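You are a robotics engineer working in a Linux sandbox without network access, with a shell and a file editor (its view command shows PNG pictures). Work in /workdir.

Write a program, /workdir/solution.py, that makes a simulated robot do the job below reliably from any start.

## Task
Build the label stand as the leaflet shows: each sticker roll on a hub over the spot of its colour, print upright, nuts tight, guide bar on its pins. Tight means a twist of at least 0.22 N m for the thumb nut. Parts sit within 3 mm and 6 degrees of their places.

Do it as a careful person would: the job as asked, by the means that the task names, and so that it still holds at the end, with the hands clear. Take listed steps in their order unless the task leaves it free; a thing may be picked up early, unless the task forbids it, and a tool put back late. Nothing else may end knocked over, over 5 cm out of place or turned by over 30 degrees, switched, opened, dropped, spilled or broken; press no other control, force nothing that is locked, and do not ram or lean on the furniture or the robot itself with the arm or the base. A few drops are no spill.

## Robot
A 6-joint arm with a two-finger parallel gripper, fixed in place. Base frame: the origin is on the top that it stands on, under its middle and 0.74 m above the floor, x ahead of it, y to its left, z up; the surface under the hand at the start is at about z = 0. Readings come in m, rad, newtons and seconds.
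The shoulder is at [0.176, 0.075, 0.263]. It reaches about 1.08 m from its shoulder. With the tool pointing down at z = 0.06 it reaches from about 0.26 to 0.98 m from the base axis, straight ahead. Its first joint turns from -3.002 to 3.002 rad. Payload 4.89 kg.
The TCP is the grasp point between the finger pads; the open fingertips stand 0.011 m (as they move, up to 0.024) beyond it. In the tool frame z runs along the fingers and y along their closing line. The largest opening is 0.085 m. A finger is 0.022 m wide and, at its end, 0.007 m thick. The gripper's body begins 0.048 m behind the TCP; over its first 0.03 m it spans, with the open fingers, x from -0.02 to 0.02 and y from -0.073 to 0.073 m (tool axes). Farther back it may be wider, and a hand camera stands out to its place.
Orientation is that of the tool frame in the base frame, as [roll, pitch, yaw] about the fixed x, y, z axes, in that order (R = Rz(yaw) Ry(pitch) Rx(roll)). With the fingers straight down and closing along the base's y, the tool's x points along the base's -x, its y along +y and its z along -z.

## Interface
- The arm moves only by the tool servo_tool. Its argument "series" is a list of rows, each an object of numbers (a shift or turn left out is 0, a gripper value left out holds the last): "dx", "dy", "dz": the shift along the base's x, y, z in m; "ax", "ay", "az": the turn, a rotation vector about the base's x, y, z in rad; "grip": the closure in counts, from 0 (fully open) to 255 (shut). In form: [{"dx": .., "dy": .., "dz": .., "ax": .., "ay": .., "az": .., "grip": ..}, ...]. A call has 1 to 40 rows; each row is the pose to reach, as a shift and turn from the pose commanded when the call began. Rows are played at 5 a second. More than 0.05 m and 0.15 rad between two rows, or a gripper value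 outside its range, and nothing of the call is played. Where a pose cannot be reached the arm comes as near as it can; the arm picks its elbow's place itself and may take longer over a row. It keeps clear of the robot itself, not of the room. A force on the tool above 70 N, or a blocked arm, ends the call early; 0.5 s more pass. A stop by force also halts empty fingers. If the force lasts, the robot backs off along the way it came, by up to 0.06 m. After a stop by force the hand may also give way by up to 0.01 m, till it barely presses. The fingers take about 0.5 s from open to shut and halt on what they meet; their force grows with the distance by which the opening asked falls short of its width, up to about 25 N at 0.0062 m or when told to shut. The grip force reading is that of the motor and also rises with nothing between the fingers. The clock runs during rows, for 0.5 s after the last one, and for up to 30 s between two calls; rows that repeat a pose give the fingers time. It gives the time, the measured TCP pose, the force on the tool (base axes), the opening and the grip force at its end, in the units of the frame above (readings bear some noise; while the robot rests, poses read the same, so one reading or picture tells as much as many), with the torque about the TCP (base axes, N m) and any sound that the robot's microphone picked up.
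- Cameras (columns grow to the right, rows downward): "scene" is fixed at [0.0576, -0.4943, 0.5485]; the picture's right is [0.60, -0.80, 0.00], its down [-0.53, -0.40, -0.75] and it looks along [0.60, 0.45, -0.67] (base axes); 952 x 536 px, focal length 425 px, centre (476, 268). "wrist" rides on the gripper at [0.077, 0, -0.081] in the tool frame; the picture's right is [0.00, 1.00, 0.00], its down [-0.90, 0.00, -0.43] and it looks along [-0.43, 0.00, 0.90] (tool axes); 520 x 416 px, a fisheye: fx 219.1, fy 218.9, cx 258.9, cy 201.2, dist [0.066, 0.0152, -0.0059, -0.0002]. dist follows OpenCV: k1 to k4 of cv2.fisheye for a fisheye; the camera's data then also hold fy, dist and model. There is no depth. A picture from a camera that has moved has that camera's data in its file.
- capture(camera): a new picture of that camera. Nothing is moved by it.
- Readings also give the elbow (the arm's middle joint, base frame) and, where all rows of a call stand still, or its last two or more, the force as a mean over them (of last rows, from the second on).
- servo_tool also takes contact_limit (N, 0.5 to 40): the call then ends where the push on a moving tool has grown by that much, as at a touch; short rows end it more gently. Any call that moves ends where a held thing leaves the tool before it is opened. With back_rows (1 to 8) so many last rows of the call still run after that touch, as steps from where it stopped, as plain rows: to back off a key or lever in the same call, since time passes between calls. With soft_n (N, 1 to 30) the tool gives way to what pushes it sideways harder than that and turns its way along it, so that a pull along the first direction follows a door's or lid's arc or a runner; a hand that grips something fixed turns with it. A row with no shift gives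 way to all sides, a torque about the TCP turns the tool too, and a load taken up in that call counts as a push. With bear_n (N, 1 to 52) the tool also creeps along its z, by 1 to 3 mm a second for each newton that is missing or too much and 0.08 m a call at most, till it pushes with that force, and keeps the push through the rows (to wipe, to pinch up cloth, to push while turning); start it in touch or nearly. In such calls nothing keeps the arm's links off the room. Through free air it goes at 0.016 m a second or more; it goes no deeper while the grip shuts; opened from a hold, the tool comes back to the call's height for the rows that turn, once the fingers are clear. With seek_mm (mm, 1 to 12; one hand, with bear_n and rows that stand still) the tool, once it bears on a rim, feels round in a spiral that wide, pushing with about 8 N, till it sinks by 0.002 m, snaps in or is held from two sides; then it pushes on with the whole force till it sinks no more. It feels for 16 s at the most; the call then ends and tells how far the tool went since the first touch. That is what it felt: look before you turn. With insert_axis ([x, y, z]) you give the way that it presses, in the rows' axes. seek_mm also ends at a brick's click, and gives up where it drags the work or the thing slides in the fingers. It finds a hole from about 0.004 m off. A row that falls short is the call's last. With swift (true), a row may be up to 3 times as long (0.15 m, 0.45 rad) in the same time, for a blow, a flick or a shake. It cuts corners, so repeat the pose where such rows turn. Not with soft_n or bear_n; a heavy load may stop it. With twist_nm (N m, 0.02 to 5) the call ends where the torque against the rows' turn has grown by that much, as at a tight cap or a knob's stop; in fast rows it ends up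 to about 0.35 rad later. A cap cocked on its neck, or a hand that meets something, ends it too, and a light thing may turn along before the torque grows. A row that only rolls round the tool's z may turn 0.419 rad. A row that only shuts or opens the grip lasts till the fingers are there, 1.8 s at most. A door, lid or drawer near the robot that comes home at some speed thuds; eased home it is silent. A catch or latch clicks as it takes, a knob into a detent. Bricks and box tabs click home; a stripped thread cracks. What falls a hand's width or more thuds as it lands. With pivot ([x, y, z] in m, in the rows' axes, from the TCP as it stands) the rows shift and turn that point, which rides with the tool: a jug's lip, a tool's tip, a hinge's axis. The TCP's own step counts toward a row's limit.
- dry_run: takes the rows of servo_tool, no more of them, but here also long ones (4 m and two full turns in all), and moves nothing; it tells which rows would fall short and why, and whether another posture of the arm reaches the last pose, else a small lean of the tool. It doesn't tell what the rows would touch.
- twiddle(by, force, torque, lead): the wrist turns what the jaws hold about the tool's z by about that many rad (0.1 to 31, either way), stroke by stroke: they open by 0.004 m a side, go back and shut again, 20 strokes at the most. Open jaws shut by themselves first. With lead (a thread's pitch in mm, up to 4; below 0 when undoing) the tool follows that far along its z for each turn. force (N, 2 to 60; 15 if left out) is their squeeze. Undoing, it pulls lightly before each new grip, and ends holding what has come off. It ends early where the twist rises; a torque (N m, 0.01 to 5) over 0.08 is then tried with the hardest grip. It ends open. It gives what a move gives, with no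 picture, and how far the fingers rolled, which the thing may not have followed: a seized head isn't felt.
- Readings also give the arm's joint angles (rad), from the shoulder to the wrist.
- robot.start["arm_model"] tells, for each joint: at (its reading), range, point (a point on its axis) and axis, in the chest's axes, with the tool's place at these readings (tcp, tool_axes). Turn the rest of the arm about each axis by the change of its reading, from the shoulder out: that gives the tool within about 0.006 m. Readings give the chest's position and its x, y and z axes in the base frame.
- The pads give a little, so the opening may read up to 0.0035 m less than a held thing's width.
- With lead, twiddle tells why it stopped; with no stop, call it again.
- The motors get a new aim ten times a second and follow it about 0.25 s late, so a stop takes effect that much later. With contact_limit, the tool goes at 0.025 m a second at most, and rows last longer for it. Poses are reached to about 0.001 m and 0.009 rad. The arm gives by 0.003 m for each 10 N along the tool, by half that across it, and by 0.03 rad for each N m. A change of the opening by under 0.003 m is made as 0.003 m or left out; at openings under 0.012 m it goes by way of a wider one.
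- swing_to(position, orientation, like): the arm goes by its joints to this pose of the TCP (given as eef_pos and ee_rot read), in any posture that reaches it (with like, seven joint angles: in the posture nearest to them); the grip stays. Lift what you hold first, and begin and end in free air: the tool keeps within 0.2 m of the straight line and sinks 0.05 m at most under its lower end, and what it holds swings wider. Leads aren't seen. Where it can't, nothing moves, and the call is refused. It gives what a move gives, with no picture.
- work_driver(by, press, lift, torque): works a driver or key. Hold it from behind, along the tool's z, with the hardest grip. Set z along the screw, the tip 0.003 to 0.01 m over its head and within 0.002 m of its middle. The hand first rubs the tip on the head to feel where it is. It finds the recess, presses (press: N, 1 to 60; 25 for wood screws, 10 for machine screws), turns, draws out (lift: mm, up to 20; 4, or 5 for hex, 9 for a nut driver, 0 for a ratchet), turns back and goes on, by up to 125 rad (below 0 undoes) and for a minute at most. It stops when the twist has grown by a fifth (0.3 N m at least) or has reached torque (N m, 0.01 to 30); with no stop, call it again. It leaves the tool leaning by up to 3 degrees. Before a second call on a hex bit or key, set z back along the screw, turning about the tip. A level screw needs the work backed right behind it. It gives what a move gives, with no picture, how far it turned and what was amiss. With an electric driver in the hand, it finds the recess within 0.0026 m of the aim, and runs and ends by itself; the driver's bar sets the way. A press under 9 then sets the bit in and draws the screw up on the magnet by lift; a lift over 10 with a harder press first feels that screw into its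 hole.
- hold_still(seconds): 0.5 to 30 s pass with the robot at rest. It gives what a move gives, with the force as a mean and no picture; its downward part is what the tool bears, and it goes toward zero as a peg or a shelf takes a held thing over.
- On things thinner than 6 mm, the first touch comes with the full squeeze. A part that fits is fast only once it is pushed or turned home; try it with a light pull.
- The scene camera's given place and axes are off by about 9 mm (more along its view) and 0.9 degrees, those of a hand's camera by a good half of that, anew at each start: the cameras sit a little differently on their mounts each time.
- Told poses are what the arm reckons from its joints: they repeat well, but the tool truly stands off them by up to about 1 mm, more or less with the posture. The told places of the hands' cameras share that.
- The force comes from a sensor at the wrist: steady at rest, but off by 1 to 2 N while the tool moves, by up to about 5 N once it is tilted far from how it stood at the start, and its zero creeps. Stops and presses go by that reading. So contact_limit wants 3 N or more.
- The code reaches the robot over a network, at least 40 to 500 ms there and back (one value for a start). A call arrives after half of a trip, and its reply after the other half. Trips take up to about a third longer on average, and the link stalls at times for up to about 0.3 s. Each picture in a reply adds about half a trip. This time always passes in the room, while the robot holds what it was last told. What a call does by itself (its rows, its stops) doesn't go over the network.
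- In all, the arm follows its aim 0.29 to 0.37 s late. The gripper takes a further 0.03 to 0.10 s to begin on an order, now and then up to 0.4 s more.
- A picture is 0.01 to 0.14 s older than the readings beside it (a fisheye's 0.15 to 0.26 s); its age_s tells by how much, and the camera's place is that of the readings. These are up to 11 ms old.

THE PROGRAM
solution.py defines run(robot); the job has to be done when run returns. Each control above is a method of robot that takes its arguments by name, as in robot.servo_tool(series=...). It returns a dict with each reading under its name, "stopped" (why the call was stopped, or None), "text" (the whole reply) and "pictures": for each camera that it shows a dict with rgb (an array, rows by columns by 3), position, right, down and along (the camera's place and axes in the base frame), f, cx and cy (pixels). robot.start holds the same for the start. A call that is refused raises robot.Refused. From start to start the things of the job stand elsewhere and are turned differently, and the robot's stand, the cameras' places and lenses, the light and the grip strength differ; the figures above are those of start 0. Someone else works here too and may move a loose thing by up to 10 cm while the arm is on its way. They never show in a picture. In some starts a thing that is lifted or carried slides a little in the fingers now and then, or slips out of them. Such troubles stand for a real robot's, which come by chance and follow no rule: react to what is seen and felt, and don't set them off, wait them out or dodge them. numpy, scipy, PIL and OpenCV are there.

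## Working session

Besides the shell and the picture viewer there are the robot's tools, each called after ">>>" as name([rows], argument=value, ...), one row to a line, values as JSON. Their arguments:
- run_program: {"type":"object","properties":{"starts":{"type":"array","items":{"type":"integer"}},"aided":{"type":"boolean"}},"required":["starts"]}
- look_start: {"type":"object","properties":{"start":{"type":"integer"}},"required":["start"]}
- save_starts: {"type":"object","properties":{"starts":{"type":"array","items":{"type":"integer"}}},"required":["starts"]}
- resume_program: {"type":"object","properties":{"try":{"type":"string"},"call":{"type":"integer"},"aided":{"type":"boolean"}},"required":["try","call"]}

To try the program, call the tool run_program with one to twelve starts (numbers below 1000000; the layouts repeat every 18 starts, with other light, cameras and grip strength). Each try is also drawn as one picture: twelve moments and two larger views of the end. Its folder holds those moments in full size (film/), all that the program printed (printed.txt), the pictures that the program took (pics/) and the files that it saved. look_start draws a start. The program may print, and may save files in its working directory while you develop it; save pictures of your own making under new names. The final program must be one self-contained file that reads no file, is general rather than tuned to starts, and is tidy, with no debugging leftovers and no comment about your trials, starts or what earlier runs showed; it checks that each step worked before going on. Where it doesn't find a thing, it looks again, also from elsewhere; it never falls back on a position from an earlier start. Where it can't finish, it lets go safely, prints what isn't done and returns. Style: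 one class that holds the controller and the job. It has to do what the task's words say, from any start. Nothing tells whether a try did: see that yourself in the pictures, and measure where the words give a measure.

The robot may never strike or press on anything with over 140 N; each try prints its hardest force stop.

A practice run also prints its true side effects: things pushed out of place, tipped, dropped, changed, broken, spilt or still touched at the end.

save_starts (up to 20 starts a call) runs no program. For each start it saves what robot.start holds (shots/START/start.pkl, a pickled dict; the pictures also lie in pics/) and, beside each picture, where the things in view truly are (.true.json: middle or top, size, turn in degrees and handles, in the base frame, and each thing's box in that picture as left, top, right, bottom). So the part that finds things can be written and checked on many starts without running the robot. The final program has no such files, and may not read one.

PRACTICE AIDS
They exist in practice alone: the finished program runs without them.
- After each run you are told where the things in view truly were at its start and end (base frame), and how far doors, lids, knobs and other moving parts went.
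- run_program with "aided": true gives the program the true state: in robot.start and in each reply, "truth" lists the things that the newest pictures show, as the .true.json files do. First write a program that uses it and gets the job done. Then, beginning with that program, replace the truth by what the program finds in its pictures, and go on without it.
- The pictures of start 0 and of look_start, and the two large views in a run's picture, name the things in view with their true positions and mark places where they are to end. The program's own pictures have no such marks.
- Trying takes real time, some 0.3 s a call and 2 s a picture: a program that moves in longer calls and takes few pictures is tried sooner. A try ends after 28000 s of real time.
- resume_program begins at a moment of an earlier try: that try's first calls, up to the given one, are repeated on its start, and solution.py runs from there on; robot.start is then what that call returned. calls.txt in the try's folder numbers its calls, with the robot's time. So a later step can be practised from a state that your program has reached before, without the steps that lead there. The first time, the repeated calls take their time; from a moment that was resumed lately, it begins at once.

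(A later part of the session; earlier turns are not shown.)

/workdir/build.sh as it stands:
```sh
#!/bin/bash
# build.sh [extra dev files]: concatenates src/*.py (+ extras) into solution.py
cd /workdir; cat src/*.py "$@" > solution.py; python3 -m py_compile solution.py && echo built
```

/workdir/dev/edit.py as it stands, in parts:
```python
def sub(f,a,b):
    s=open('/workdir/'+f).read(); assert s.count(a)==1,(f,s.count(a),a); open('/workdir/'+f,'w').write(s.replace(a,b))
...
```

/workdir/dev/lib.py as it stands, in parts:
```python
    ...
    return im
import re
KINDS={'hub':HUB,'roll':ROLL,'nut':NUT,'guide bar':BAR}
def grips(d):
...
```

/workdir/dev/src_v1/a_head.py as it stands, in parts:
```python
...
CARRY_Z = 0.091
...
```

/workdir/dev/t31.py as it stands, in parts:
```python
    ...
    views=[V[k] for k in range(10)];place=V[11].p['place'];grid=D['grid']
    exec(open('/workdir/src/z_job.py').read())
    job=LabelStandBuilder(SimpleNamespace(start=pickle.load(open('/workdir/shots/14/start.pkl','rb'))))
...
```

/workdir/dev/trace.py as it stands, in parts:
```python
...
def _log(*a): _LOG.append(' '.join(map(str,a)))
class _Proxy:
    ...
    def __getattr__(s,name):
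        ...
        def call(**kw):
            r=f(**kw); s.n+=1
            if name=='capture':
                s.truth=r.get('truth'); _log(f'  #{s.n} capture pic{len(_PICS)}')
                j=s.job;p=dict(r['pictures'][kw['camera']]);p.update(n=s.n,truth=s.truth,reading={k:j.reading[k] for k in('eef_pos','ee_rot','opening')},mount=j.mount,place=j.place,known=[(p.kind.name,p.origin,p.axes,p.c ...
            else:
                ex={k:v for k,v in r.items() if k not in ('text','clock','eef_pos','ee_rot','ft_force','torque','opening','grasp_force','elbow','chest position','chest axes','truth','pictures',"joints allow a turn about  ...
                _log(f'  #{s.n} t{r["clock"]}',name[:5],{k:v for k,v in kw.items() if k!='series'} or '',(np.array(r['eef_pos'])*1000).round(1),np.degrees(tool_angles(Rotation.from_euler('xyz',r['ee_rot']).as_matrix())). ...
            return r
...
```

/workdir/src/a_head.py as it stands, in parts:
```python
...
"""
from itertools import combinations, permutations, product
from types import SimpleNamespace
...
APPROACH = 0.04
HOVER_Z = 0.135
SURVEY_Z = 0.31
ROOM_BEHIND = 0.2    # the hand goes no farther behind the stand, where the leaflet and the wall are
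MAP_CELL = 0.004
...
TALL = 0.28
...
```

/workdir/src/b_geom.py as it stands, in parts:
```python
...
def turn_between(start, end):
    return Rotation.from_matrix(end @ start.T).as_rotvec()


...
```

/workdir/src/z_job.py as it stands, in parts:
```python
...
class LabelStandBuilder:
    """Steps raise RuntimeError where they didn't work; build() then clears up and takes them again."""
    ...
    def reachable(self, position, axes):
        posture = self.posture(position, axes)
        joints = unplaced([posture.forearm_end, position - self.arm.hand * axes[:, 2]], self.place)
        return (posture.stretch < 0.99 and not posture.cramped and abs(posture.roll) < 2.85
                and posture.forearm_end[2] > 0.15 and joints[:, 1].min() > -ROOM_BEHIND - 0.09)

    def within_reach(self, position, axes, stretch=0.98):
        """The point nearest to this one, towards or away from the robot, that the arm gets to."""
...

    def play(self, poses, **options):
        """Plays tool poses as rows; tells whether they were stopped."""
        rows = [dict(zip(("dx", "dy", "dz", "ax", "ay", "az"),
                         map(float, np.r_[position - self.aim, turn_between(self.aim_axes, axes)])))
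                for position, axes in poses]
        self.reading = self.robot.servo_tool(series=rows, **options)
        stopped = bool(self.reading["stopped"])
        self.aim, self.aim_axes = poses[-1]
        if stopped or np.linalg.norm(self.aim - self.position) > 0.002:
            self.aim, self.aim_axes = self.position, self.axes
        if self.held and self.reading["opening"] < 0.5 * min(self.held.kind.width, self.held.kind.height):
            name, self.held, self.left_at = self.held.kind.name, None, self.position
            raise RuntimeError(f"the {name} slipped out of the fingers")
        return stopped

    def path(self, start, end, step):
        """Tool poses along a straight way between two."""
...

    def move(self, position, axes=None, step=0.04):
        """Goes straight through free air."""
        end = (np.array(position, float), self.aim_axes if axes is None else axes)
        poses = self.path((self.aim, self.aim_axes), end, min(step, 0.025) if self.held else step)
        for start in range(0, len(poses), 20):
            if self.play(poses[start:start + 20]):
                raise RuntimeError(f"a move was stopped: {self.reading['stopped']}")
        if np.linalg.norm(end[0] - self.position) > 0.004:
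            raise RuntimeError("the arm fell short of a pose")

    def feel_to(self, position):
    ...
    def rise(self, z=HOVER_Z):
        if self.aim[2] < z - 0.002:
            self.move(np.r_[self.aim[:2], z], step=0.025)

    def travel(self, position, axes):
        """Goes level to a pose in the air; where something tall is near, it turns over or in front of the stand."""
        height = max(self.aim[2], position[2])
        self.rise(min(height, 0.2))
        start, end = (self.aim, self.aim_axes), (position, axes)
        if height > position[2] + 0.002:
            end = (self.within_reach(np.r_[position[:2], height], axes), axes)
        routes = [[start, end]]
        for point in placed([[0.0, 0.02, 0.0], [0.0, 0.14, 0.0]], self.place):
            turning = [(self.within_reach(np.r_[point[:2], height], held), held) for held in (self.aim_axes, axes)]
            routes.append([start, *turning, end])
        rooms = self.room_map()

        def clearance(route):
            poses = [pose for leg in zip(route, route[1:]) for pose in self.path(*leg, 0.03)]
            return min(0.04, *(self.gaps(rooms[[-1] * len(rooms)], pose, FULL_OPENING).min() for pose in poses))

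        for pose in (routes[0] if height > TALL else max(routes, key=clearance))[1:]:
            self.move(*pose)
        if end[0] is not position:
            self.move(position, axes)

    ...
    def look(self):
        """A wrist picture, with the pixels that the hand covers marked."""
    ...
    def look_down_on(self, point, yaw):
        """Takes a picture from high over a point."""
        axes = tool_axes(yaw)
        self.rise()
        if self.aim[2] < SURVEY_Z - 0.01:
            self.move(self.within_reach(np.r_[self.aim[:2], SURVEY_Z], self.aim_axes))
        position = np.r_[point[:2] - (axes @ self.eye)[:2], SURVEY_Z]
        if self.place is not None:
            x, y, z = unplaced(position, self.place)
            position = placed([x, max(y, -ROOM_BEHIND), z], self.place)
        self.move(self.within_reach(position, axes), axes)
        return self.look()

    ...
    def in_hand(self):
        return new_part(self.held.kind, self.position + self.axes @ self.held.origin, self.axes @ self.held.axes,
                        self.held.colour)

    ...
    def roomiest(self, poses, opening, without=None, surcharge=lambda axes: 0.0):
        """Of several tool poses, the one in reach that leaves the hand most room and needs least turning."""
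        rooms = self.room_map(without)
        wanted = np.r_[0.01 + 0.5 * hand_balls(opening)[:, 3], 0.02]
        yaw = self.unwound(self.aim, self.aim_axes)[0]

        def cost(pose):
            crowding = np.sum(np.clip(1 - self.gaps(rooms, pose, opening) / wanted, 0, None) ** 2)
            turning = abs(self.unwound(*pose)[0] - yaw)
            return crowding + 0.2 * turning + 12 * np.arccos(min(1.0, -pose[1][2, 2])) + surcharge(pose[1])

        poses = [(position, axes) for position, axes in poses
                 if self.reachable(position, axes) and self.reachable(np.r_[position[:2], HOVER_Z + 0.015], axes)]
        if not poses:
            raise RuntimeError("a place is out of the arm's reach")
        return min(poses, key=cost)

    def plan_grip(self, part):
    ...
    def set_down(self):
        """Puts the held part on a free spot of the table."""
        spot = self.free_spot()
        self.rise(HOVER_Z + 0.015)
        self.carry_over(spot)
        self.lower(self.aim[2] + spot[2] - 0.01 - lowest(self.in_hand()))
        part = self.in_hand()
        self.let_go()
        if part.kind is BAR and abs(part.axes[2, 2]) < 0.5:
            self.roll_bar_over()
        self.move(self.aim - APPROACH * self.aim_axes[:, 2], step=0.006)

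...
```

View /workdir/runs/021_start62/film.png

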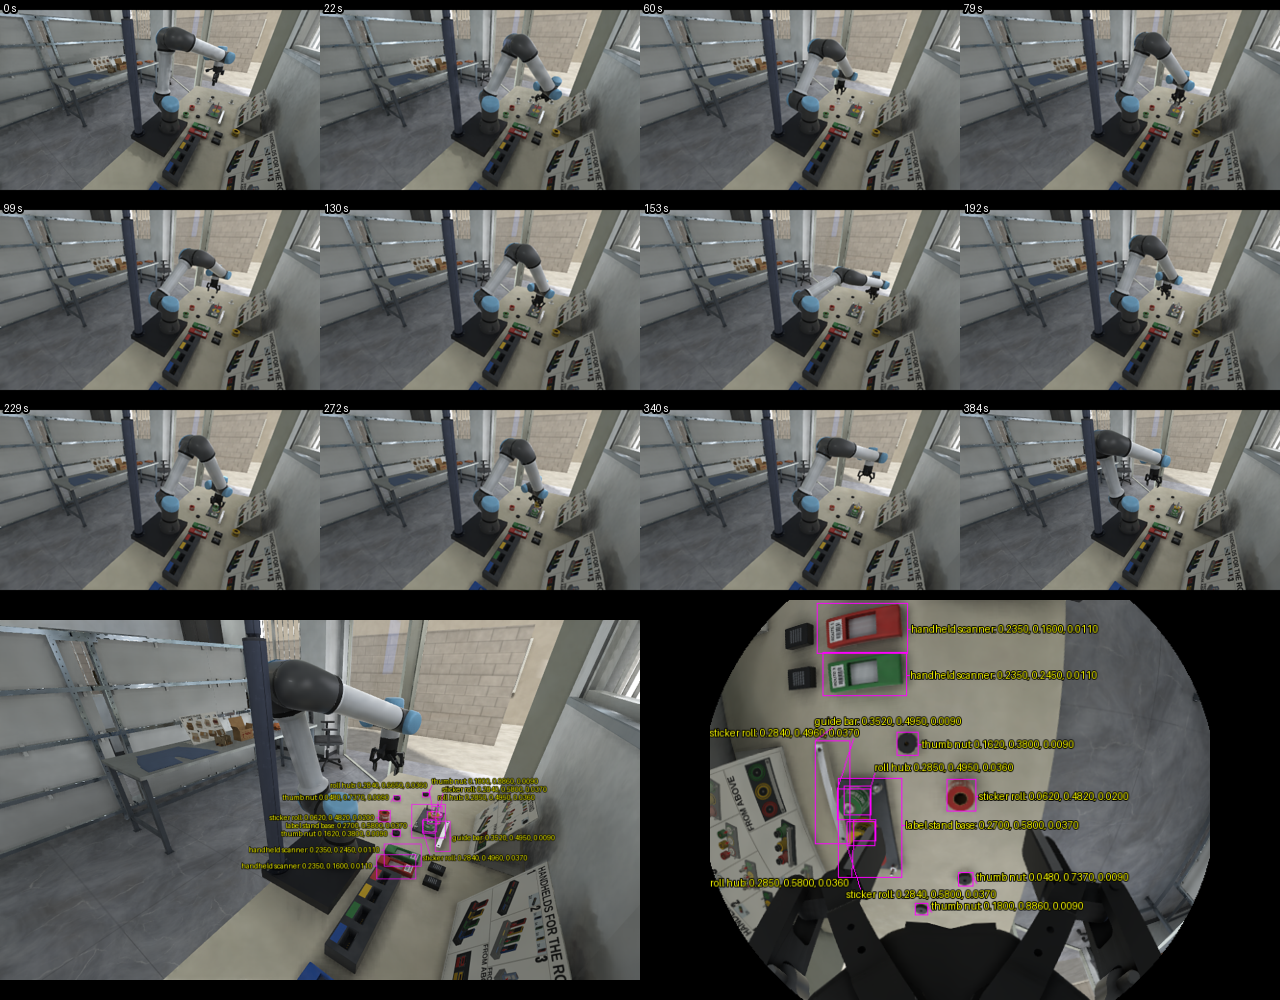

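```bash
cd /workdir && python3 - <<'E'
exec(open('dev/edit.py').read())
f='src/z_job.py'
sub('src/a_head.py','from itertools','import re\nfrom itertools')
sub(f,'''    def play(self, poses, **options):
        """Plays tool poses as rows; tells whether they were stopped."""
        rows = [dict(zip(("dx", "dy", "dz", "ax", "ay", "az"),
                         map(float, np.r_[position - self.aim, turn_between(self.aim_axes, axes)])))
                for position, axes in poses]
        self.reading = self.robot.servo_tool(series=rows, **options)
''','''    def rows(self, poses):
        changes = [np.r_[position - self.aim, turn_between(self.aim_axes, axes)] for position, axes in poses]
        return [dict(zip(("dx", "dy", "dz", "ax", "ay", "az"), change.tolist())) for change in changes]

    def vetted(self, pose):
        """Whether the robot itself reckons that it gets over a tool pose and down to it."""
        above = np.r_[pose[0][:2], CARRY_Z], pose[1]
        way = self.path((self.aim, self.aim_axes), above, 0.04)[::8]
        short_rows = self.robot.dry_run(series=self.rows(way + [above, pose]))["text"].split("(")[0]
        return all(int(row) <= len(way) for row in re.findall(r"\\d+", short_rows))

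    def play(self, poses, **options):
        """Plays tool poses as rows; tells whether they were stopped."""
        self.reading = self.robot.servo_tool(series=self.rows(poses), **options)
''')
sub(f,'''    def move(self, position, axes=None, step=0.04):
        """Goes straight through free air."""''','''    def move(self, position, axes=None, step=0.04, exact=True):
        """Goes straight through free air."""''')
sub(f,'''        if np.linalg.norm(end[0] - self.position) > 0.004:
            raise RuntimeError("the arm fell short of a pose")
''','''        if exact and np.linalg.norm(end[0] - self.position) > 0.004:
            raise RuntimeError("the arm fell short of a pose")

    def move_near(self, position, axes):
        """Goes as near to a pose in the air as the arm gets."""
        self.move(self.within_reach(position, axes), axes, exact=False)
''')
sub(f,'''        for pose in (routes[0] if height > TALL else max(routes, key=clearance))[1:]:
            self.move(*pose)
''','''        for pose in (routes[0] if height > TALL else max(routes, key=clearance))[1:]:
            self.move(*pose, exact=pose[0] is position)
''')
sub(f,'''        if self.aim[2] < SURVEY_Z - 0.01:
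            self.move(self.within_reach(np.r_[self.aim[:2], SURVEY_Z], self.aim_axes))
''','''        if self.aim[2] < SURVEY_Z - 0.01:
            self.move_near(np.r_[self.aim[:2], SURVEY_Z], self.aim_axes)
''')
sub(f,'''        self.move(self.within_reach(position, axes), axes)
        return self.look()''','''        self.move_near(position, axes)
        return self.look()''')
sub(f,'''            self.move(self.within_reach(position, axes), axes)
            views''','''            self.move_near(position, axes)
            views''')
sub(f,'''            self.move(self.within_reach(np.r_[self.aim[:2], SURVEY_Z], self.aim_axes))
        except''','''            self.move_near(np.r_[self.aim[:2], SURVEY_Z], self.aim_axes)
        except''')
sub(f,'''self.reachable(np.r_[position[:2], HOVER_Z + 0.015], axes)]
        if not poses:
            raise RuntimeError("a place is out of the arm's reach")
        return min(poses, key=cost)
''','''self.reachable(np.r_[position[:2], CARRY_Z], axes)]
        best = next(filter(self.vetted, sorted(poses, key=cost)), None)
        if best is None:
            raise RuntimeError("a place is out of the arm's reach")
        return best
''')
sub(f,'self.rise(HOVER_Z + 0.015)','self.rise(CARRY_Z)')
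sub('src/a_head.py','HOVER_Z = 0.135\n','HOVER_Z = 0.135\nCARRY_Z = 0.15\n')
E
sed -i 's/CARRY_Z/TURNING_Z/g' src/*.py
python3 - <<'E'
s=open('/workdir/dev/trace.py').read()
s=s.replace("            if name=='capture':","            if name=='dry_run':\n                if 'every' not in r['text']: _log(f'  #{s.n} DRY',len(kw['series']),r['text'][:100])\n            elif name=='capture':")
open('/workdir/dev/trace.py','w').write(s)
E
./build.sh dev/trace.py; for s in 55 59 63; do n=$(grep -n '^> survey' runs/021_start$s/log.txt | head -1 | cut -d: -f1); echo "== $s"; grep -A11 -m1 take_stock runs/021_start$s/log.txt | cut -c1-60 | tr -s ' ' | tr '\n' ';'; echo; sed -n "$((n-8)),$((n+28))p" runs/021_start$s/log.txt | grep -v ' servo ' | cut -c1-150; done
```

```text
built
== 55
= take_stock None ; hub o[670. -87.6 1.3] z[0. 0. 1.] s0.77; roll green o[584. -61. 1.3] z[0. 0. 1.] s0.78; roll red o[ 381.8 -227.3 1.3] z[0. 0. 1.] s0.80; roll yellow o[ 397.5 -312.4 1.3] z[0. 0. 1.] s0.99; nut o[501.1 -2.8 1.3] z[0. 0. 1.] s0.90; guide bar o[ 630.1 -321.6 1.3] z[0. 0. 1.] s0.98; hub o[ 872.7 -310.6 1.3] z[0. 0. 1.] s0.57; hub o[ 975.6 -232.9 1.3] z[0. 0. 1.] s0.80; nut o[ 869.3 -196.7 1.3] z[0. 0. 1.] s0.90; nut o[ 833. -124.4 1.3] z[0. 0. 1.] s0.98;> fit hub 0;
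  #122 capture pic38
> grip roll yellow o[ 396.9 -312.6    1.3] z[0. 0. 1.] s0.91
  #126 capture pic39
> survey False
  #132 capture pic40
  #134 capture pic41
  #136 capture pic42
  #138 capture pic43
= follow_stand True [ 630.15 -234.45    1.3 ] -0.17
= take_stock None 
    roll red o[ 381.6 -227.     1.3] z[0. 0. 1.] s0.87
    roll yellow o[ 337.3 -370.     1.3] z[0. 0. 1.] s0.88
    nut  o[501.2  -2.9   1.3] z[0. 0. 1.] s0.82
    guide bar  o[ 630.  -321.6    1.3] z[0. 0. 1.] s0.97
    nut  o[ 868.8 -196.5    1.3] z[0. 0. 1.] s0.93
    nut  o[ 832.6 -124.1    1.3] z[0. 0. 1.] s0.94
> hover_over roll yellow o[ 337.3 -370.     1.3] z[0. 0. 1.] s0.88
  #141 capture pic44
> grip roll yellow o[ 336.1 -370.     1.3] z[0. 0. 1.] s0.78
  #145 capture pic45
== 59
= take_stock None ; roll green o[396.6 -95.7 -0.3] z[0. 0. 1.] s0.98; nut o[584.7 -28.4 -0.3] z[0. 0. 1.] s0.79; roll red o[ 360.2 -316.9 -0.3] z[0. 0. 1.] s0.89; roll yellow o[ 331.9 -408.5 -0.3] z[0. 0. 1.] s0.93; nut o[ 598.6 -121.8 -0.3] z[0. 0. 1.] s0.90; nut o[ 516.2 -158.2 -0.3] z[0. 0. 1.] s0.90; guide bar o[ 570.9 -393.3 -0.3] z[0. 0. 1.] s0.90; hub o[ 903.1 -250.9 -0.3] z[0. 0. 1.] s0.63; hub o[ 803.9 -433.9 -0.3] z[0. 0. 1.] s0.70; hub o[ 772.2 -183.9 -0.3] z[0. 0. 1.] s0.96;> fit hub 0;
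  #104 capture pic31
> grip roll green o[396.1 -95.8  -0.3] z[0. 0. 1.] s0.76
  #108 capture pic32
> survey False
  #114 capture pic33
  #116 capture pic34
  #118 capture pic35
  #120 capture pic36
= follow_stand True [ 580.15 -284.52   -0.27] -0.17
= take_stock None 
    roll green o[446.1 -20.1  -0.3] z[0. 0. 1.] s0.84
    nut  o[584.4 -28.8  -0.3] z[0. 0. 1.] s0.85
    roll red o[ 360.2 -316.9   -0.3] z[0. 0. 1.] s0.92
    roll yellow o[ 332.4 -408.4   -0.3] z[0. 0. 1.] s0.93
    nut  o[ 516.1 -158.5   -0.3] z[0. 0. 1.] s0.91
    nut  o[ 598.5 -122.1   -0.3] z[0. 0. 1.] s0.92
    guide bar  o[ 570.8 -393.4   -0.3] z[0. 0. 1.] s0.92
> hover_over roll green o[446.1 -20.1  -0.3] z[0. 0. 1.] s0.84
  #123 capture pic37
> grip roll green o[446.1 -19.6  -0.3] z[0. 0. 1.] s0.87
  #127 capture pic38
== 63
= take_stock None ; roll green o[ 314.6 -157.8 0.2] z[0. 0. 1.] s1.00; nut o[374.7 5.2 0.2] z[0. 0. 1.] s0.88; nut o[394.4 -72.1 0.2] z[0. 0. 1.] s0.90; roll yellow o[ 495.3 -101. 0.2] z[0. 0. 1.] s0.77; roll red o[ 321.9 -244.3 0.2] z[0. 0. 1.] s0.84; guide bar o[ 348.6 -410.6 0.2] z[0. 0. 1.] s0.97; hub o[ 817.6 -333.8 0.2] z[0. 0. 1.] s0.61; hub o[ 532.3 -414.7 0.2] z[0. 0. 1.] s0.79; hub o[599.3 4.8 0.2] z[0. 0. 1.] s0.80; nut o[ 592.2 -143.7 0.2] z[0. 0. 1.] s0.88;> fit hub 0;
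  #152 capture pic45
> grip roll yellow o[ 496.6 -100.     0.2] z[0. 0. 1.] s0.91
  #156 capture pic46
> survey False
  #162 capture pic47
  #164 capture pic48
  #166 capture pic49
  #168 capture pic50
= follow_stand True [ 529.57 -284.08    0.19] -0.00
= take_stock None 
    roll yellow o[571.1 -40.2   0.2] z[0. 0. 1.] s0.83
    nut  o[375.3   4.8   0.2] z[0. 0. 1.] s0.89
    nut  o[394.4 -72.4   0.2] z[0. 0. 1.] s1.00
    roll red o[ 322.2 -244.8    0.2] z[0. 0. 1.] s0.82
    guide bar  o[ 348.5 -410.8    0.2] z[0. 0. 1.] s0.97
    nut  o[ 592.1 -143.9    0.2] z[0. 0. 1.] s0.88
> hover_over roll yellow o[571.1 -40.2   0.2] z[0. 0. 1.] s0.83
  #171 capture pic51
> grip roll yellow o[571.7 -40.7   0.2] z[0. 0. 1.] s0.81
  #175 capture pic52
```

```bash
cd /workdir && cat > dev/slip.py <<'E'

# development only: lets parts fall at random moments of the carrying; skips the tightening
_rng=np.random.default_rng();_play=LabelStandBuilder.play;_budget=[4]
def _play2(self,poses,**o):
    if self.held and not o and _budget[0] and self.in_hand().axes[2,2]>0.99 and not getattr(self,'_again',False):
        hits=[k for k in range(len(poses)-1) if _rng.random()<0.02]
        if hits:
            _budget[0]-=1;k=hits[0];poses=poses[:k+4];rows=self.rows(poses);rows[k]['grip']=0.0
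            self.reading=self.robot.servo_tool(series=rows);self.aim,self.aim_axes=self.position,self.axes
            _log('DROP',self.held.kind.name);self.held,self.left_at=None,self.position
            raise RuntimeError('test drop')
    return _play(self,poses,**o)
LabelStandBuilder.play=_play2
_fit0=LabelStandBuilder.fit
def _fit1(self,kind,index,again):
    self._again=again;return _fit0(self,kind,index,again=again)
LabelStandBuilder.fit=_fit1
_hos=LabelStandBuilder.height_on_stand
def _fake(self,point): self._fake=True
def _hos2(self,*a):
    if getattr(self,'_fake',False): self._fake=False;return 0.0
    return _hos(self,*a)
LabelStandBuilder.tighten=_fake;LabelStandBuilder.height_on_stand=_hos2
_print=print
def print(*a):
    if 'test drop' not in str(a): _print(*a)
E
./build.sh dev/trace.py dev/slip.py
```

```text
built
```

>>> run_program(starts=[62,80,72,74,76,64,65,66,69,70,71,86], aided=true)

```text
start 62: the program ran to its end; ended at 925 s after 526 calls; force stops 0; side effects: none; picture: runs/023_start62/film.png
truly, at the start (base frame, m): roll hub middle [0.181, 0.761, 0.023], turned 93.0 degrees; sticker roll middle [0.062, 0.483, 0.02], turned 40.0 degrees; roll hub middle [0.07, 0.646, 0.023], turned 64.0 degrees; sticker roll middle [0.485, 0.315, 0.02], turned 4.0 degrees; roll hub middle [0.393, 0.861, 0.023], turned 71.0 degrees; sticker roll middle [0.06, 0.324, 0.02], turned 174.0 degrees; guide bar middle [0.352, 0.495, 0.009], turned -90.0 degrees; thumb nut middle [0.18, 0.886, 0.009], turned -158.0 degrees; thumb nut middle [0.048, 0.737, 0.009], turned -56.0 degrees; thumb nut middle [0.162, 0.38, 0.009], turned 7.0 degrees; label stand base middle [0.27, 0.58, 0.037], turned -90.0 degrees; handheld scanner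 middle [0.235, 0.245, 0.011], turned -89.0 degrees; leaflet middle [0.564, 0.58, 0.133], turned -90.0 degrees; battery pack middle [0.375, 0.235, 0.011], turned -94.0 degrees
truly, at the end (base frame, m): roll hub middle [0.284, 0.58, 0.036], turned 93.0 degrees; sticker roll middle [0.283, 0.664, 0.037], turned 101.0 degrees; roll hub middle [0.284, 0.495, 0.036], turned 67.0 degrees; sticker roll middle [0.284, 0.579, 0.037], turned 5.0 degrees; roll hub middle [0.284, 0.664, 0.036], turned 71.0 degrees; sticker roll middle [0.284, 0.496, 0.037], turned -150.0 degrees; guide bar middle [0.23, 0.58, 0.036], turned -90.0 degrees; thumb nut middle [0.284, 0.665, 0.075], turned -155.0 degrees; thumb nut middle [0.284, 0.58, 0.075], turned -67.0 degrees; thumb nut middle [0.284, 0.495, 0.075], turned 7.0 degrees; label stand base middle [0.27, 0.58, 0.037], turned -90.0 degrees; leaflet middle [0.564, 0.58, 0.133], turned -90.0 degrees
Step for the nut: the nut slipped out of the fingers.
The label stand is built.

start 80: the program ran to its end; ended at 877 s after 540 calls; force stops 0; side effects: none; picture: runs/023_start80/film.png
truly, at the start (base frame, m): roll hub middle [0.181, 0.761, 0.023], turned 93.0 degrees; sticker roll middle [0.062, 0.483, 0.02], turned 40.0 degrees; roll hub middle [0.07, 0.646, 0.023], turned 64.0 degrees; sticker roll middle [0.485, 0.315, 0.02], turned 4.0 degrees; roll hub middle [0.393, 0.861, 0.023], turned 71.0 degrees; sticker roll middle [0.06, 0.324, 0.02], turned 174.0 degrees; guide bar middle [0.352, 0.495, 0.009], turned -90.0 degrees; thumb nut middle [0.18, 0.886, 0.009], turned -158.0 degrees; thumb nut middle [0.048, 0.737, 0.009], turned -56.0 degrees; thumb nut middle [0.162, 0.38, 0.009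], turned 7.0 degrees
truly, at the end (base frame, m): roll hub middle [0.283, 0.58, 0.036], turned 99.0 degrees; sticker roll middle [0.283, 0.665, 0.037], turned -4.0 degrees; roll hub middle [0.284, 0.496, 0.036], turned 64.0 degrees; sticker roll middle [0.284, 0.58, 0.037], turned -56.0 degrees; roll hub middle [0.284, 0.665, 0.036], turned 71.0 degrees; sticker roll middle [0.285, 0.496, 0.037], turned 177.0 degrees; guide bar middle [0.229, 0.581, 0.036], turned -90.0 degrees; thumb nut middle [0.284, 0.665, 0.075], turned -139.0 degrees; thumb nut middle [0.284, 0.58, 0.075], turned -55.0 degrees; thumb nut middle [0.284, 0.495, 0.075], turned 7.0 degrees; label stand base middle [0.27, 0.58, 0.037], turned -90.0 degrees; leaflet middle [0.567, 0.581, 0.133], turned -89.0 degrees
The label stand is built.

start 72: the program ran to its end; ended at 499 s after 301 calls; force stops 0; side effects: none; picture: runs/023_start72/film.png
truly, at the start (base frame, m): roll hub middle [1.02, -0.089, 0.023], turned 78.0 degrees; sticker roll middle [0.507, -0.223, 0.02], turned 74.0 degrees; roll hub middle [0.867, -0.065, 0.023], turned -44.0 degrees; sticker roll middle [0.485, -0.337, 0.02], turned 102.0 degrees; roll hub middle [0.937, -0.212, 0.023], turned 53.0 degrees; sticker roll middle [0.551, -0.004, 0.02], turned -45.0 degrees; guide bar middle [0.695, -0.356, 0.009], turned -11.0 degrees; thumb nut middle [0.766, -0.067, 0.009], turned -15.0 degrees; thumb nut middle [0.48, -0.148, 0.009], turned 74.0 degrees; thumb nut middle [0.729, 0.017, 0.009], turned 44.0 degrees; handheld scanner middle [0.395, -0.185, 0.011], turned -179.0 degrees; handheld scanner middle [0.31, -0.185, 0.011], turned -178.0 degrees; label stand base middle [0.73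, -0.22, 0.037], turned -180.0 degrees; battery pack middle [0.385, -0.325, 0.011], turned 176.0 degrees; battery pack middle [0.3, -0.325, 0.011], turned 179.0 degrees
truly, at the end (base frame, m): roll hub middle [0.815, -0.234, 0.036], turned 45.0 degrees; sticker roll middle [0.814, -0.234, 0.037], turned 74.0 degrees; roll hub middle [0.645, -0.234, 0.036], turned -45.0 degrees; sticker roll middle [0.731, -0.234, 0.037], turned 58.0 degrees; roll hub middle [0.73, -0.234, 0.036], turned -153.0 degrees; sticker roll middle [0.646, -0.233, 0.037], turned 56.0 degrees; guide bar middle [0.695, -0.356, 0.009], turned -11.0 degrees; thumb nut middle [0.766, -0.067, 0.009], turned -15.0 degrees; thumb nut middle [0.645, -0.234, 0.075], turned 74.0 degrees; thumb nut middle [0.729, 0.017, 0.009], turned 44.0 degrees; label stand base middle [0.73, -0.22, 0.037], turned -180.0 degrees; leaflet middle [0.72, -0.518, 0.133], turned -179.0 degrees; handheld scanner middle [0.395, -0.185, 0.011], turned -179.0 degrees; battery pack middle [0.385, -0.325, 0.011], turned 176.0 degrees
Step for the nut: a place is out of the arm's reach.
Step for the nut: a place is out of the arm's reach.
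Step for the nut: a place is out of the arm's reach.
Step for the nut: a place is out of the arm's reach.
Step for the nut: a place is out of the arm's reach.
Step for the nut: a place is out of the arm's reach.
Not done: nut, nut, nut, guide bar

start 74: the program ran to its end; ended at 880 s after 493 calls; force stops 0; side effects: none; picture: runs/023_start74/film.png
truly, at the start (base frame, m): roll hub middle [0.961, -0.183, 0.023], turned -17.0 degrees; sticker roll middle [0.633, -0.163, 0.02], turned 178.0 degrees; roll hub middle [0.92, -0.42, 0.023], turned -21.0 degrees; sticker roll middle [0.432, -0.29, 0.02], turned 88.0 degrees; roll hub middle [0.83, -0.185, 0.023], turned 157.0 degrees; sticker roll middle [0.505, -0.136, 0.02], turned -7.0 degrees; guide bar middle [0.734, -0.363, 0.009], turned -2.0 degrees; thumb nut middle [0.518, -0.01, 0.009], turned 58.0 degrees; thumb nut middle [0.662, -0.038, 0.009], turned -32.0 degrees; thumb nut middle [0.748, -0.177, 0.009], turned -105.0 degrees; battery pack middle [0.285, -0.375, 0.011], turned 176.0 degrees; battery pack middle [0.2, -0.375, 0.011], turned 179.0 degrees; handheld scanner middle [0.295, -0.235, 0.011], turned -179.0 degrees; leaflet middle [0.602, -0.537, 0.133], turned 171.0 degrees; handheld scanner middle [0.21, -0.235, 0.011], turned -178.0 degrees; label stand base middle [0.63, -0.27, 0.037], turned -180.0 degrees
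truly, at the end (base frame, m): roll hub middle [0.63, -0.283, 0.036], turned -61.0 degrees; sticker roll middle [0.715, -0.284, 0.037], turned 117.0 degrees; roll hub middle [0.715, -0.284, 0.036], turned -25.0 degrees; sticker roll middle [0.63, -0.284, 0.037], turned 118.0 degrees; roll hub middle [0.545, -0.284, 0.036], turned 166.0 degrees; sticker roll middle [0.545, -0.284, 0.037], turned 23.0 degrees; guide bar middle [0.63, -0.229, 0.036], turned 0.0 degrees; thumb nut middle [0.545, -0.284, 0.075], turned 57.0 degrees; thumb nut middle [0.63, -0.284, 0.075], turned -26.0 degrees; thumb nut middle [0.715, -0.284, 0.075], turned -105.0 degrees; label stand base middle [0.63, -0.27, 0.037], turned -180.0 degrees; leaflet middle [0.602, -0.537, 0.133], turned 171.0 degrees
While setting a part down, the arm fell short of a pose.
The label stand is built.

start 76: the program ran to its end; ended at 768 s after 462 calls; force stops 0; side effects: none; picture: runs/023_start76/film.png
truly, at the start (base frame, m): roll hub middle [0.872, -0.179, 0.023], turned 159.0 degrees; sticker roll middle [0.697, -0.121, 0.02], turned 129.0 degrees; roll hub middle [0.958, -0.087, 0.023], turned 85.0 degrees; sticker roll middle [0.442, -0.429, 0.02], turned 64.0 degrees; roll hub middle [0.984, -0.279, 0.023], turned -90.0 degrees; sticker roll middle [0.484, -0.182, 0.02], turned -178.0 degrees; guide bar middle [0.68, -0.376, 0.009], turned 170.0 degrees; thumb nut middle [0.837, -0.034, 0.009], turned 156.0 degrees; thumb nut middle [0.561, 0.033, 0.009], turned -20.0 degrees; thumb nut middle [0.608, -0.107, 0.009], turned -155.0 degrees
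truly, at the end (base frame, m): roll hub middle [0.595, -0.284, 0.036], turned 159.0 degrees; sticker roll middle [0.764, -0.284, 0.037], turned 84.0 degrees; roll hub middle [0.679, -0.285, 0.036], turned 85.0 degrees; sticker roll middle [0.68, -0.286, 0.037], turned 61.0 degrees; roll hub middle [0.764, -0.284, 0.036], turned -98.0 degrees; sticker roll middle [0.594, -0.285, 0.037], turned -177.0 degrees; guide bar middle [0.679, -0.23, 0.036], turned 180.0 degrees; thumb nut middle [0.765, -0.284, 0.075], turned 156.0 degrees; thumb nut middle [0.595, -0.284, 0.075], turned -19.0 degrees; thumb nut middle [0.68, -0.284, 0.075], turned -171.0 degrees; label stand base middle [0.68, -0.27, 0.037], turned 180.0 degrees; leaflet middle [0.715, -0.559, 0.133], turned -178.0 degrees
The label stand is built.

start 64: the program ran to its end; ended at 952 s after 591 calls; force stops 0; side effects: none; picture: runs/023_start64/film.png
truly, at the start (base frame, m): roll hub middle [0.606, 0.008, 0.023], turned 153.0 degrees; sticker roll middle [0.389, -0.163, 0.02], turned 5.0 degrees; roll hub middle [0.816, -0.09, 0.023], turned 77.0 degrees; sticker roll middle [0.322, -0.371, 0.02], turned 85.0 degrees; roll hub middle [0.764, -0.272, 0.023], turned -142.0 degrees; sticker roll middle [0.338, -0.063, 0.02], turned -150.0 degrees; guide bar middle [0.834, -0.289, 0.009], turned 91.0 degrees; thumb nut middle [0.65, -0.119, 0.009], turned 159.0 degrees; thumb nut middle [0.464, -0.097, 0.009], turned -139.0 degrees; thumb nut middle [0.597, -0.338, 0.009], turned 74.0 degrees; battery pack middle [0.235, -0.325, 0.011], turned 176.0 degrees; battery pack middle [0.15, -0.325, 0.011], turned 179.0 degrees; leaflet middle [0.58, -0.514, 0.133], turned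 -180.0 degrees; handheld scanner middle [0.245, -0.185, 0.011], turned -179.0 degrees; handheld scanner middle [0.16, -0.185, 0.011], turned -178.0 degrees; label stand base middle [0.58, -0.22, 0.037], turned -180.0 degrees
truly, at the end (base frame, m): roll hub middle [0.495, -0.235, 0.036], turned 169.0 degrees; sticker roll middle [0.665, -0.235, 0.037], turned 133.0 degrees; roll hub middle [0.665, -0.235, 0.036], turned 78.0 degrees; sticker roll middle [0.581, -0.235, 0.037], turned 3.0 degrees; roll hub middle [0.58, -0.235, 0.036], turned -128.0 degrees; sticker roll middle [0.495, -0.234, 0.037], turned -151.0 degrees; guide bar middle [0.581, -0.18, 0.036], turned 0.0 degrees; thumb nut middle [0.58, -0.234, 0.075], turned 158.0 degrees; thumb nut middle [0.495, -0.234, 0.075], turned -137.0 degrees; thumb nut middle [0.665, -0.234, 0.075], turned 73.0 degrees; label stand base middle [0.58, -0.22, 0.037], turned 180.0 degrees; leaflet middle [0.58, -0.514, 0.133], turned -180.0 degrees
Step for the hub: the hub slipped out of the fingers.
While setting a part down, the roll slipped out of the fingers.
Step for the roll: the roll slipped out of the fingers.
The label stand is built.

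start 65: the program ran to its end; ended at 601 s after 340 calls; force stops 0; side effects: none; picture: runs/023_start65/film.png
truly, at the start (base frame, m): roll hub middle [0.492, -0.692, 0.023], turned -105.0 degrees; sticker roll middle [0.468, -0.472, 0.02], turned -102.0 degrees; roll hub middle [0.357, -0.887, 0.023], turned 133.0 degrees; sticker roll middle [0.08, -0.565, 0.02], turned -172.0 degrees; roll hub middle [0.535, -0.601, 0.023], turned 29.0 degrees; sticker roll middle [0.17, -0.453, 0.02], turned -50.0 degrees; guide bar middle [0.228, -0.745, 0.009], turned -36.0 degrees; thumb nut middle [0.435, -0.869, 0.009], turned 138.0 degrees; thumb nut middle [0.271, -0.363, 0.009], turned 7.0 degrees; thumb nut middle [0.182, -0.346, 0.009], turned 156.0 degrees; label stand base middle [0.29, -0.601, 0.037], turned 135.0 degrees; handheld scanner middle [0.078, -0.339, 0.011], turned 136.0 degrees; battery pack middle [-0.028, -0.431, 0.011], turned 131.0 degrees; handheld scanner middle [0.018, -0.279, 0.011], turned 137.0 degrees
truly, at the end (base frame, m): roll hub middle [0.279, -0.611, 0.036], turned -103.0 degrees; sticker roll middle [0.34, -0.67, 0.037], turned -161.0 degrees; roll hub middle [0.34, -0.671, 0.036], turned 108.0 degrees; sticker roll middle [0.278, -0.611, 0.037], turned 143.0 degrees; roll hub middle [0.22, -0.551, 0.036], turned 28.0 degrees; sticker roll middle [0.221, -0.55, 0.037], turned -42.0 degrees; guide bar middle [0.228, -0.745, 0.009], turned -36.0 degrees; thumb nut middle [0.435, -0.869, 0.009], turned 138.0 degrees; thumb nut middle [0.271, -0.363, 0.009], turned 7.0 degrees; thumb nut middle [0.22, -0.551, 0.075], turned 158.0 degrees; label stand base middle [0.29, -0.601, 0.037], turned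 135.0 degrees; leaflet middle [0.068, -0.8, 0.133], turned 134.0 degrees; handheld scanner middle [0.078, -0.339, 0.011], turned 136.0 degrees; battery pack middle [-0.028, -0.431, 0.011], turned 131.0 degrees
Step for the nut: a place is out of the arm's reach.
Step for the nut: a place is out of the arm's reach.
Step for the nut: a place is out of the arm's reach.
Step for the nut: a place is out of the arm's reach.
Step for the nut: a place is out of the arm's reach.
Not done: nut, nut, nut, guide bar

start 66: the program ran to its end; ended at 887 s after 535 calls; force stops 0; side effects: none; picture: runs/023_start66/film.png
truly, at the start (base frame, m): roll hub middle [0.836, -0.101, 0.023], turned -92.0 degrees; sticker roll middle [0.717, -0.075, 0.02], turned 72.0 degrees; roll hub middle [0.925, -0.129, 0.023], turned -55.0 degrees; sticker roll middle [0.527, -0.382, 0.02], turned -89.0 degrees; roll hub middle [1.031, -0.214, 0.023], turned -84.0 degrees; sticker roll middle [0.625, -0.383, 0.02], turned 117.0 degrees; guide bar middle [0.82, -0.395, 0.009], turned 176.0 degrees; thumb nut middle [0.707, -0.148, 0.009], turned -94.0 degrees; thumb nut middle [0.541, -0.304, 0.009], turned 28.0 degrees; thumb nut middle [0.515, -0.118, 0.009], turned 163.0 degrees; battery pack middle [0.435, -0.375, 0.011], turned 176.0 degrees; battery pack middle [0.35, -0.375, 0.011], turned 179.0 degrees; handheld scanner middle [0.445, -0.235, 0.011], turned -179.0 degrees; handheld scanner middle [0.36, -0.235, 0.011], turned -178.0 degrees; leaflet middle [0.739, -0.556, 0.133], turned 178.0 degrees; leaflet middle [0.1, -0.564, 0.133], turned -180.0 degrees
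truly, at the end (base frame, m): roll hub middle [0.695, -0.284, 0.036], turned -89.0 degrees; sticker roll middle [0.865, -0.284, 0.037], turned 115.0 degrees; roll hub middle [0.779, -0.284, 0.036], turned -54.0 degrees; sticker roll middle [0.779, -0.284, 0.037], turned -74.0 degrees; roll hub middle [0.866, -0.284, 0.036], turned -114.0 degrees; sticker roll middle [0.695, -0.285, 0.037], turned 148.0 degrees; guide bar middle [0.78, -0.23, 0.036], turned 0.0 degrees; thumb nut middle [0.865, -0.284, 0.075], turned 44.0 degrees; thumb nut middle [0.78, -0.284, 0.075], turned -43.0 degrees; thumb nut middle [0.695, -0.284, 0.075], turned 172.0 degrees; label stand base middle [0.78, -0.27, 0.037], turned -180.0 degrees; leaflet middle [0.739, -0.556, 0.133], turned 178.0 degrees
While setting a part down, the nut slipped out of the fingers.
While setting a part down, the nut slipped out of the fingers.
The label stand is built.

start 69: the program ran to its end; ended at 872 s after 535 calls; force stops 0; side effects: none; picture: runs/023_start69/film.png
truly, at the start (base frame, m): roll hub middle [0.875, -0.245, 0.023], turned 71.0 degrees; sticker roll middle [0.57, -0.119, 0.02], turned -15.0 degrees; roll hub middle [0.77, -0.114, 0.023], turned -54.0 degrees; sticker roll middle [0.488, -0.381, 0.02], turned -45.0 degrees; roll hub middle [0.978, -0.312, 0.023], turned 83.0 degrees; sticker roll middle [0.473, -0.113, 0.02], turned -21.0 degrees; guide bar middle [0.672, -0.399, 0.009], turned 166.0 degrees; thumb nut middle [0.997, -0.205, 0.009], turned 80.0 degrees; thumb nut middle [0.65, -0.15, 0.009], turned -47.0 degrees; thumb nut middle [0.494, -0.272, 0.009], turned 49.0 degrees; handheld scanner middle [0.345, -0.235, 0.011], turned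 -179.0 degrees
truly, at the end (base frame, m): roll hub middle [0.765, -0.283, 0.036], turned 71.0 degrees; sticker roll middle [0.765, -0.283, 0.037], turned -75.0 degrees; roll hub middle [0.595, -0.284, 0.036], turned -54.0 degrees; sticker roll middle [0.68, -0.283, 0.037], turned -45.0 degrees; roll hub middle [0.68, -0.284, 0.036], turned 88.0 degrees; sticker roll middle [0.594, -0.284, 0.037], turned -52.0 degrees; guide bar middle [0.681, -0.23, 0.036], turned 180.0 degrees; thumb nut middle [0.765, -0.284, 0.075], turned -127.0 degrees; thumb nut middle [0.68, -0.284, 0.075], turned -61.0 degrees; thumb nut middle [0.595, -0.284, 0.075], turned 49.0 degrees; label stand base middle [0.68, -0.27, 0.037], turned 180.0 degrees; leaflet middle [0.672, -0.565, 0.133], turned -178.0 degrees
Step for the hub: the hub slipped out of the fingers.
While setting a part down, the arm fell short of a pose.
Step for the nut: the arm fell short of a pose.
The label stand is built.

start 70: the program ran to its end; ended at 1052 s after 529 calls; force stops 0; side effects: none; picture: runs/023_start70/film.png
truly, at the start (base frame, m): roll hub middle [0.777, -0.101, 0.023], turned -174.0 degrees; sticker roll middle [0.454, -0.316, 0.02], turned -100.0 degrees; roll hub middle [0.905, -0.153, 0.023], turned -47.0 degrees; sticker roll middle [0.362, -0.366, 0.02], turned -3.0 degrees; roll hub middle [0.859, -0.29, 0.023], turned 120.0 degrees; sticker roll middle [0.45, -0.098, 0.02], turned -100.0 degrees; guide bar middle [0.651, -0.307, 0.009], turned 178.0 degrees; thumb nut middle [0.658, -0.041, 0.009], turned 81.0 degrees; thumb nut middle [0.372, -0.136, 0.009], turned 65.0 degrees; thumb nut middle [0.699, -0.103, 0.009], turned 159.0 degrees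; battery pack middle [0.285, -0.325, 0.011], turned 176.0 degrees; handheld scanner middle [0.295, -0.185, 0.011], turned -179.0 degrees; battery pack middle [0.2, -0.325, 0.011], turned 179.0 degrees; handheld scanner middle [0.21, -0.185, 0.011], turned -178.0 degrees; label stand base middle [0.63, -0.22, 0.037], turned -180.0 degrees; leaflet middle [0.65, -0.519, 0.133], turned -179.0 degrees
truly, at the end (base frame, m): roll hub middle [0.545, -0.234, 0.036], turned -173.0 degrees; sticker roll middle [0.715, -0.235, 0.037], turned -91.0 degrees; roll hub middle [0.714, -0.234, 0.036], turned -46.0 degrees; sticker roll middle [0.629, -0.235, 0.037], turned -18.0 degrees; roll hub middle [0.63, -0.234, 0.036], turned 122.0 degrees; sticker roll middle [0.544, -0.234, 0.037], turned -159.0 degrees; guide bar middle [0.629, -0.179, 0.036], turned -180.0 degrees; thumb nut middle [0.63, -0.234, 0.075], turned -133.0 degrees; thumb nut middle [0.545, -0.234, 0.075], turned 65.0 degrees; thumb nut middle [0.715, -0.234, 0.075], turned 160.0 degrees; label stand base middle [0.63, -0.22, 0.037], turned -180.0 degrees; leaflet middle [0.65, -0.519, 0.133], turned -179.0 degrees
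The label stand is built.

start 71: the program ran to its end; ended at 1314 s after 600 calls; force stops 0; side effects: none; picture: runs/023_start71/film.png
truly, at the start (base frame, m): roll hub middle [0.851, -0.172, 0.023], turned 74.0 degrees; sticker roll middle [0.377, -0.27, 0.02], turned 164.0 degrees; roll hub middle [0.743, 0.019, 0.023], turned -70.0 degrees; sticker roll middle [0.417, -0.166, 0.02], turned 28.0 degrees; roll hub middle [0.884, -0.299, 0.023], turned -50.0 degrees; sticker roll middle [0.549, -0.088, 0.02], turned 9.0 degrees; guide bar middle [0.561, -0.372, 0.009], turned 179.0 degrees; thumb nut middle [0.736, -0.323, 0.009], turned -50.0 degrees; thumb nut middle [0.698, -0.092, 0.009], turned 79.0 degrees; thumb nut middle [0.558, 0.019, 0.009], turned -180.0 degrees; leaflet middle [0.63, -0.514, 0.133], turned -180.0 degrees; battery pack middle [0.285, -0.325, 0.011], turned 176.0 degrees; label stand base middle [0.63, -0.22, 0.037], turned -180.0 degrees; handheld scanner middle [0.295, -0.185, 0.011], turned -179.0 degrees; battery pack middle [0.2, -0.325, 0.011], turned 179.0 degrees; handheld scanner middle [0.21, -0.185, 0.011], turned -178.0 degrees
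truly, at the end (base frame, m): roll hub middle [0.545, -0.234, 0.036], turned 74.0 degrees; sticker roll middle [0.716, -0.234, 0.037], turned -152.0 degrees; roll hub middle [0.715, -0.234, 0.036], turned -60.0 degrees; sticker roll middle [0.63, -0.233, 0.037], turned 16.0 degrees; roll hub middle [0.63, -0.234, 0.036], turned -48.0 degrees; sticker roll middle [0.546, -0.235, 0.037], turned -6.0 degrees; guide bar middle [0.631, -0.18, 0.036], turned 0.0 degrees; thumb nut middle [0.715, -0.234, 0.075], turned -50.0 degrees; thumb nut middle [0.63, -0.234, 0.075], turned 77.0 degrees; thumb nut middle [0.545, -0.234, 0.075], turned 146.0 degrees; label stand base middle [0.63, -0.22, 0.037], turned 180.0 degrees; leaflet middle [0.63, -0.514, 0.133], turned -180.0 degrees
The label stand is built.

start 86: the program ran to its end; ended at 436 s after 270 calls; force stops 0; side effects: none; picture: runs/023_start86/film.png
truly, at the start (base frame, m): roll hub middle [0.784, -0.221, 0.023], turned -91.0 degrees; sticker roll middle [0.312, -0.123, 0.02], turned -167.0 degrees; roll hub middle [0.638, -0.045, 0.023], turned 45.0 degrees; sticker roll middle [0.263, -0.326, 0.02], turned 55.0 degrees; roll hub middle [0.81, -0.331, 0.023], turned 49.0 degrees; sticker roll middle [0.392, 0.021, 0.02], turned -173.0 degrees; guide bar middle [0.539, -0.344, 0.009], turned 21.0 degrees; thumb nut middle [0.556, -0.078, 0.009], turned 67.0 degrees; thumb nut middle [0.388, -0.069, 0.009], turned 151.0 degrees; thumb nut middle [0.272, -0.201, 0.009], turned 133.0 degrees; label stand base middle [0.53, -0.22, 0.037], turned -180.0 degrees; handheld scanner middle [0.195, -0.185, 0.011], turned -179.0 degrees; leaflet middle [0.533, -0.518, 0.133],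 turned 179.0 degrees; battery pack middle [0.185, -0.325, 0.011], turned 176.0 degrees
truly, at the end (base frame, m): roll hub middle [0.528, -0.233, 0.036], turned -87.0 degrees; sticker roll middle [0.614, -0.234, 0.037], turned -149.0 degrees; roll hub middle [0.443, -0.232, 0.036], turned 40.0 degrees; sticker roll middle [0.528, -0.234, 0.037], turned 23.0 degrees; roll hub middle [0.613, -0.234, 0.036], turned 49.0 degrees; sticker roll middle [0.443, -0.233, 0.037], turned -126.0 degrees; guide bar middle [0.539, -0.344, 0.009], turned 21.0 degrees; thumb nut middle [0.556, -0.078, 0.009], turned 67.0 degrees; thumb nut middle [0.388, -0.069, 0.009], turned 151.0 degrees; thumb nut middle [0.443, -0.232, 0.075], turned 132.0 degrees; label stand base middle [0.528, -0.219, 0.037], turned 179.0 degrees; leaflet middle [0.533, -0.518, 0.133], turned 179.0 degrees; handheld scanner middle [0.195, -0.185, 0.011], turned -179.0 degrees; battery pack middle [0.185, -0.325, 0.011], turned 176.0 degrees
Step for the hub: the hub slipped out of the fingers.
Step for the nut: a place is out of the arm's reach.
Step for the nut: a place is out of the arm's reach.
Step for the nut: a place is out of the arm's reach.
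Step for the nut: a place is out of the arm's reach.
Step for the nut: a place is out of the arm's reach.
Step for the nut: a place is out of the arm's reach.
Not done: nut, nut, nut, guide bar
```

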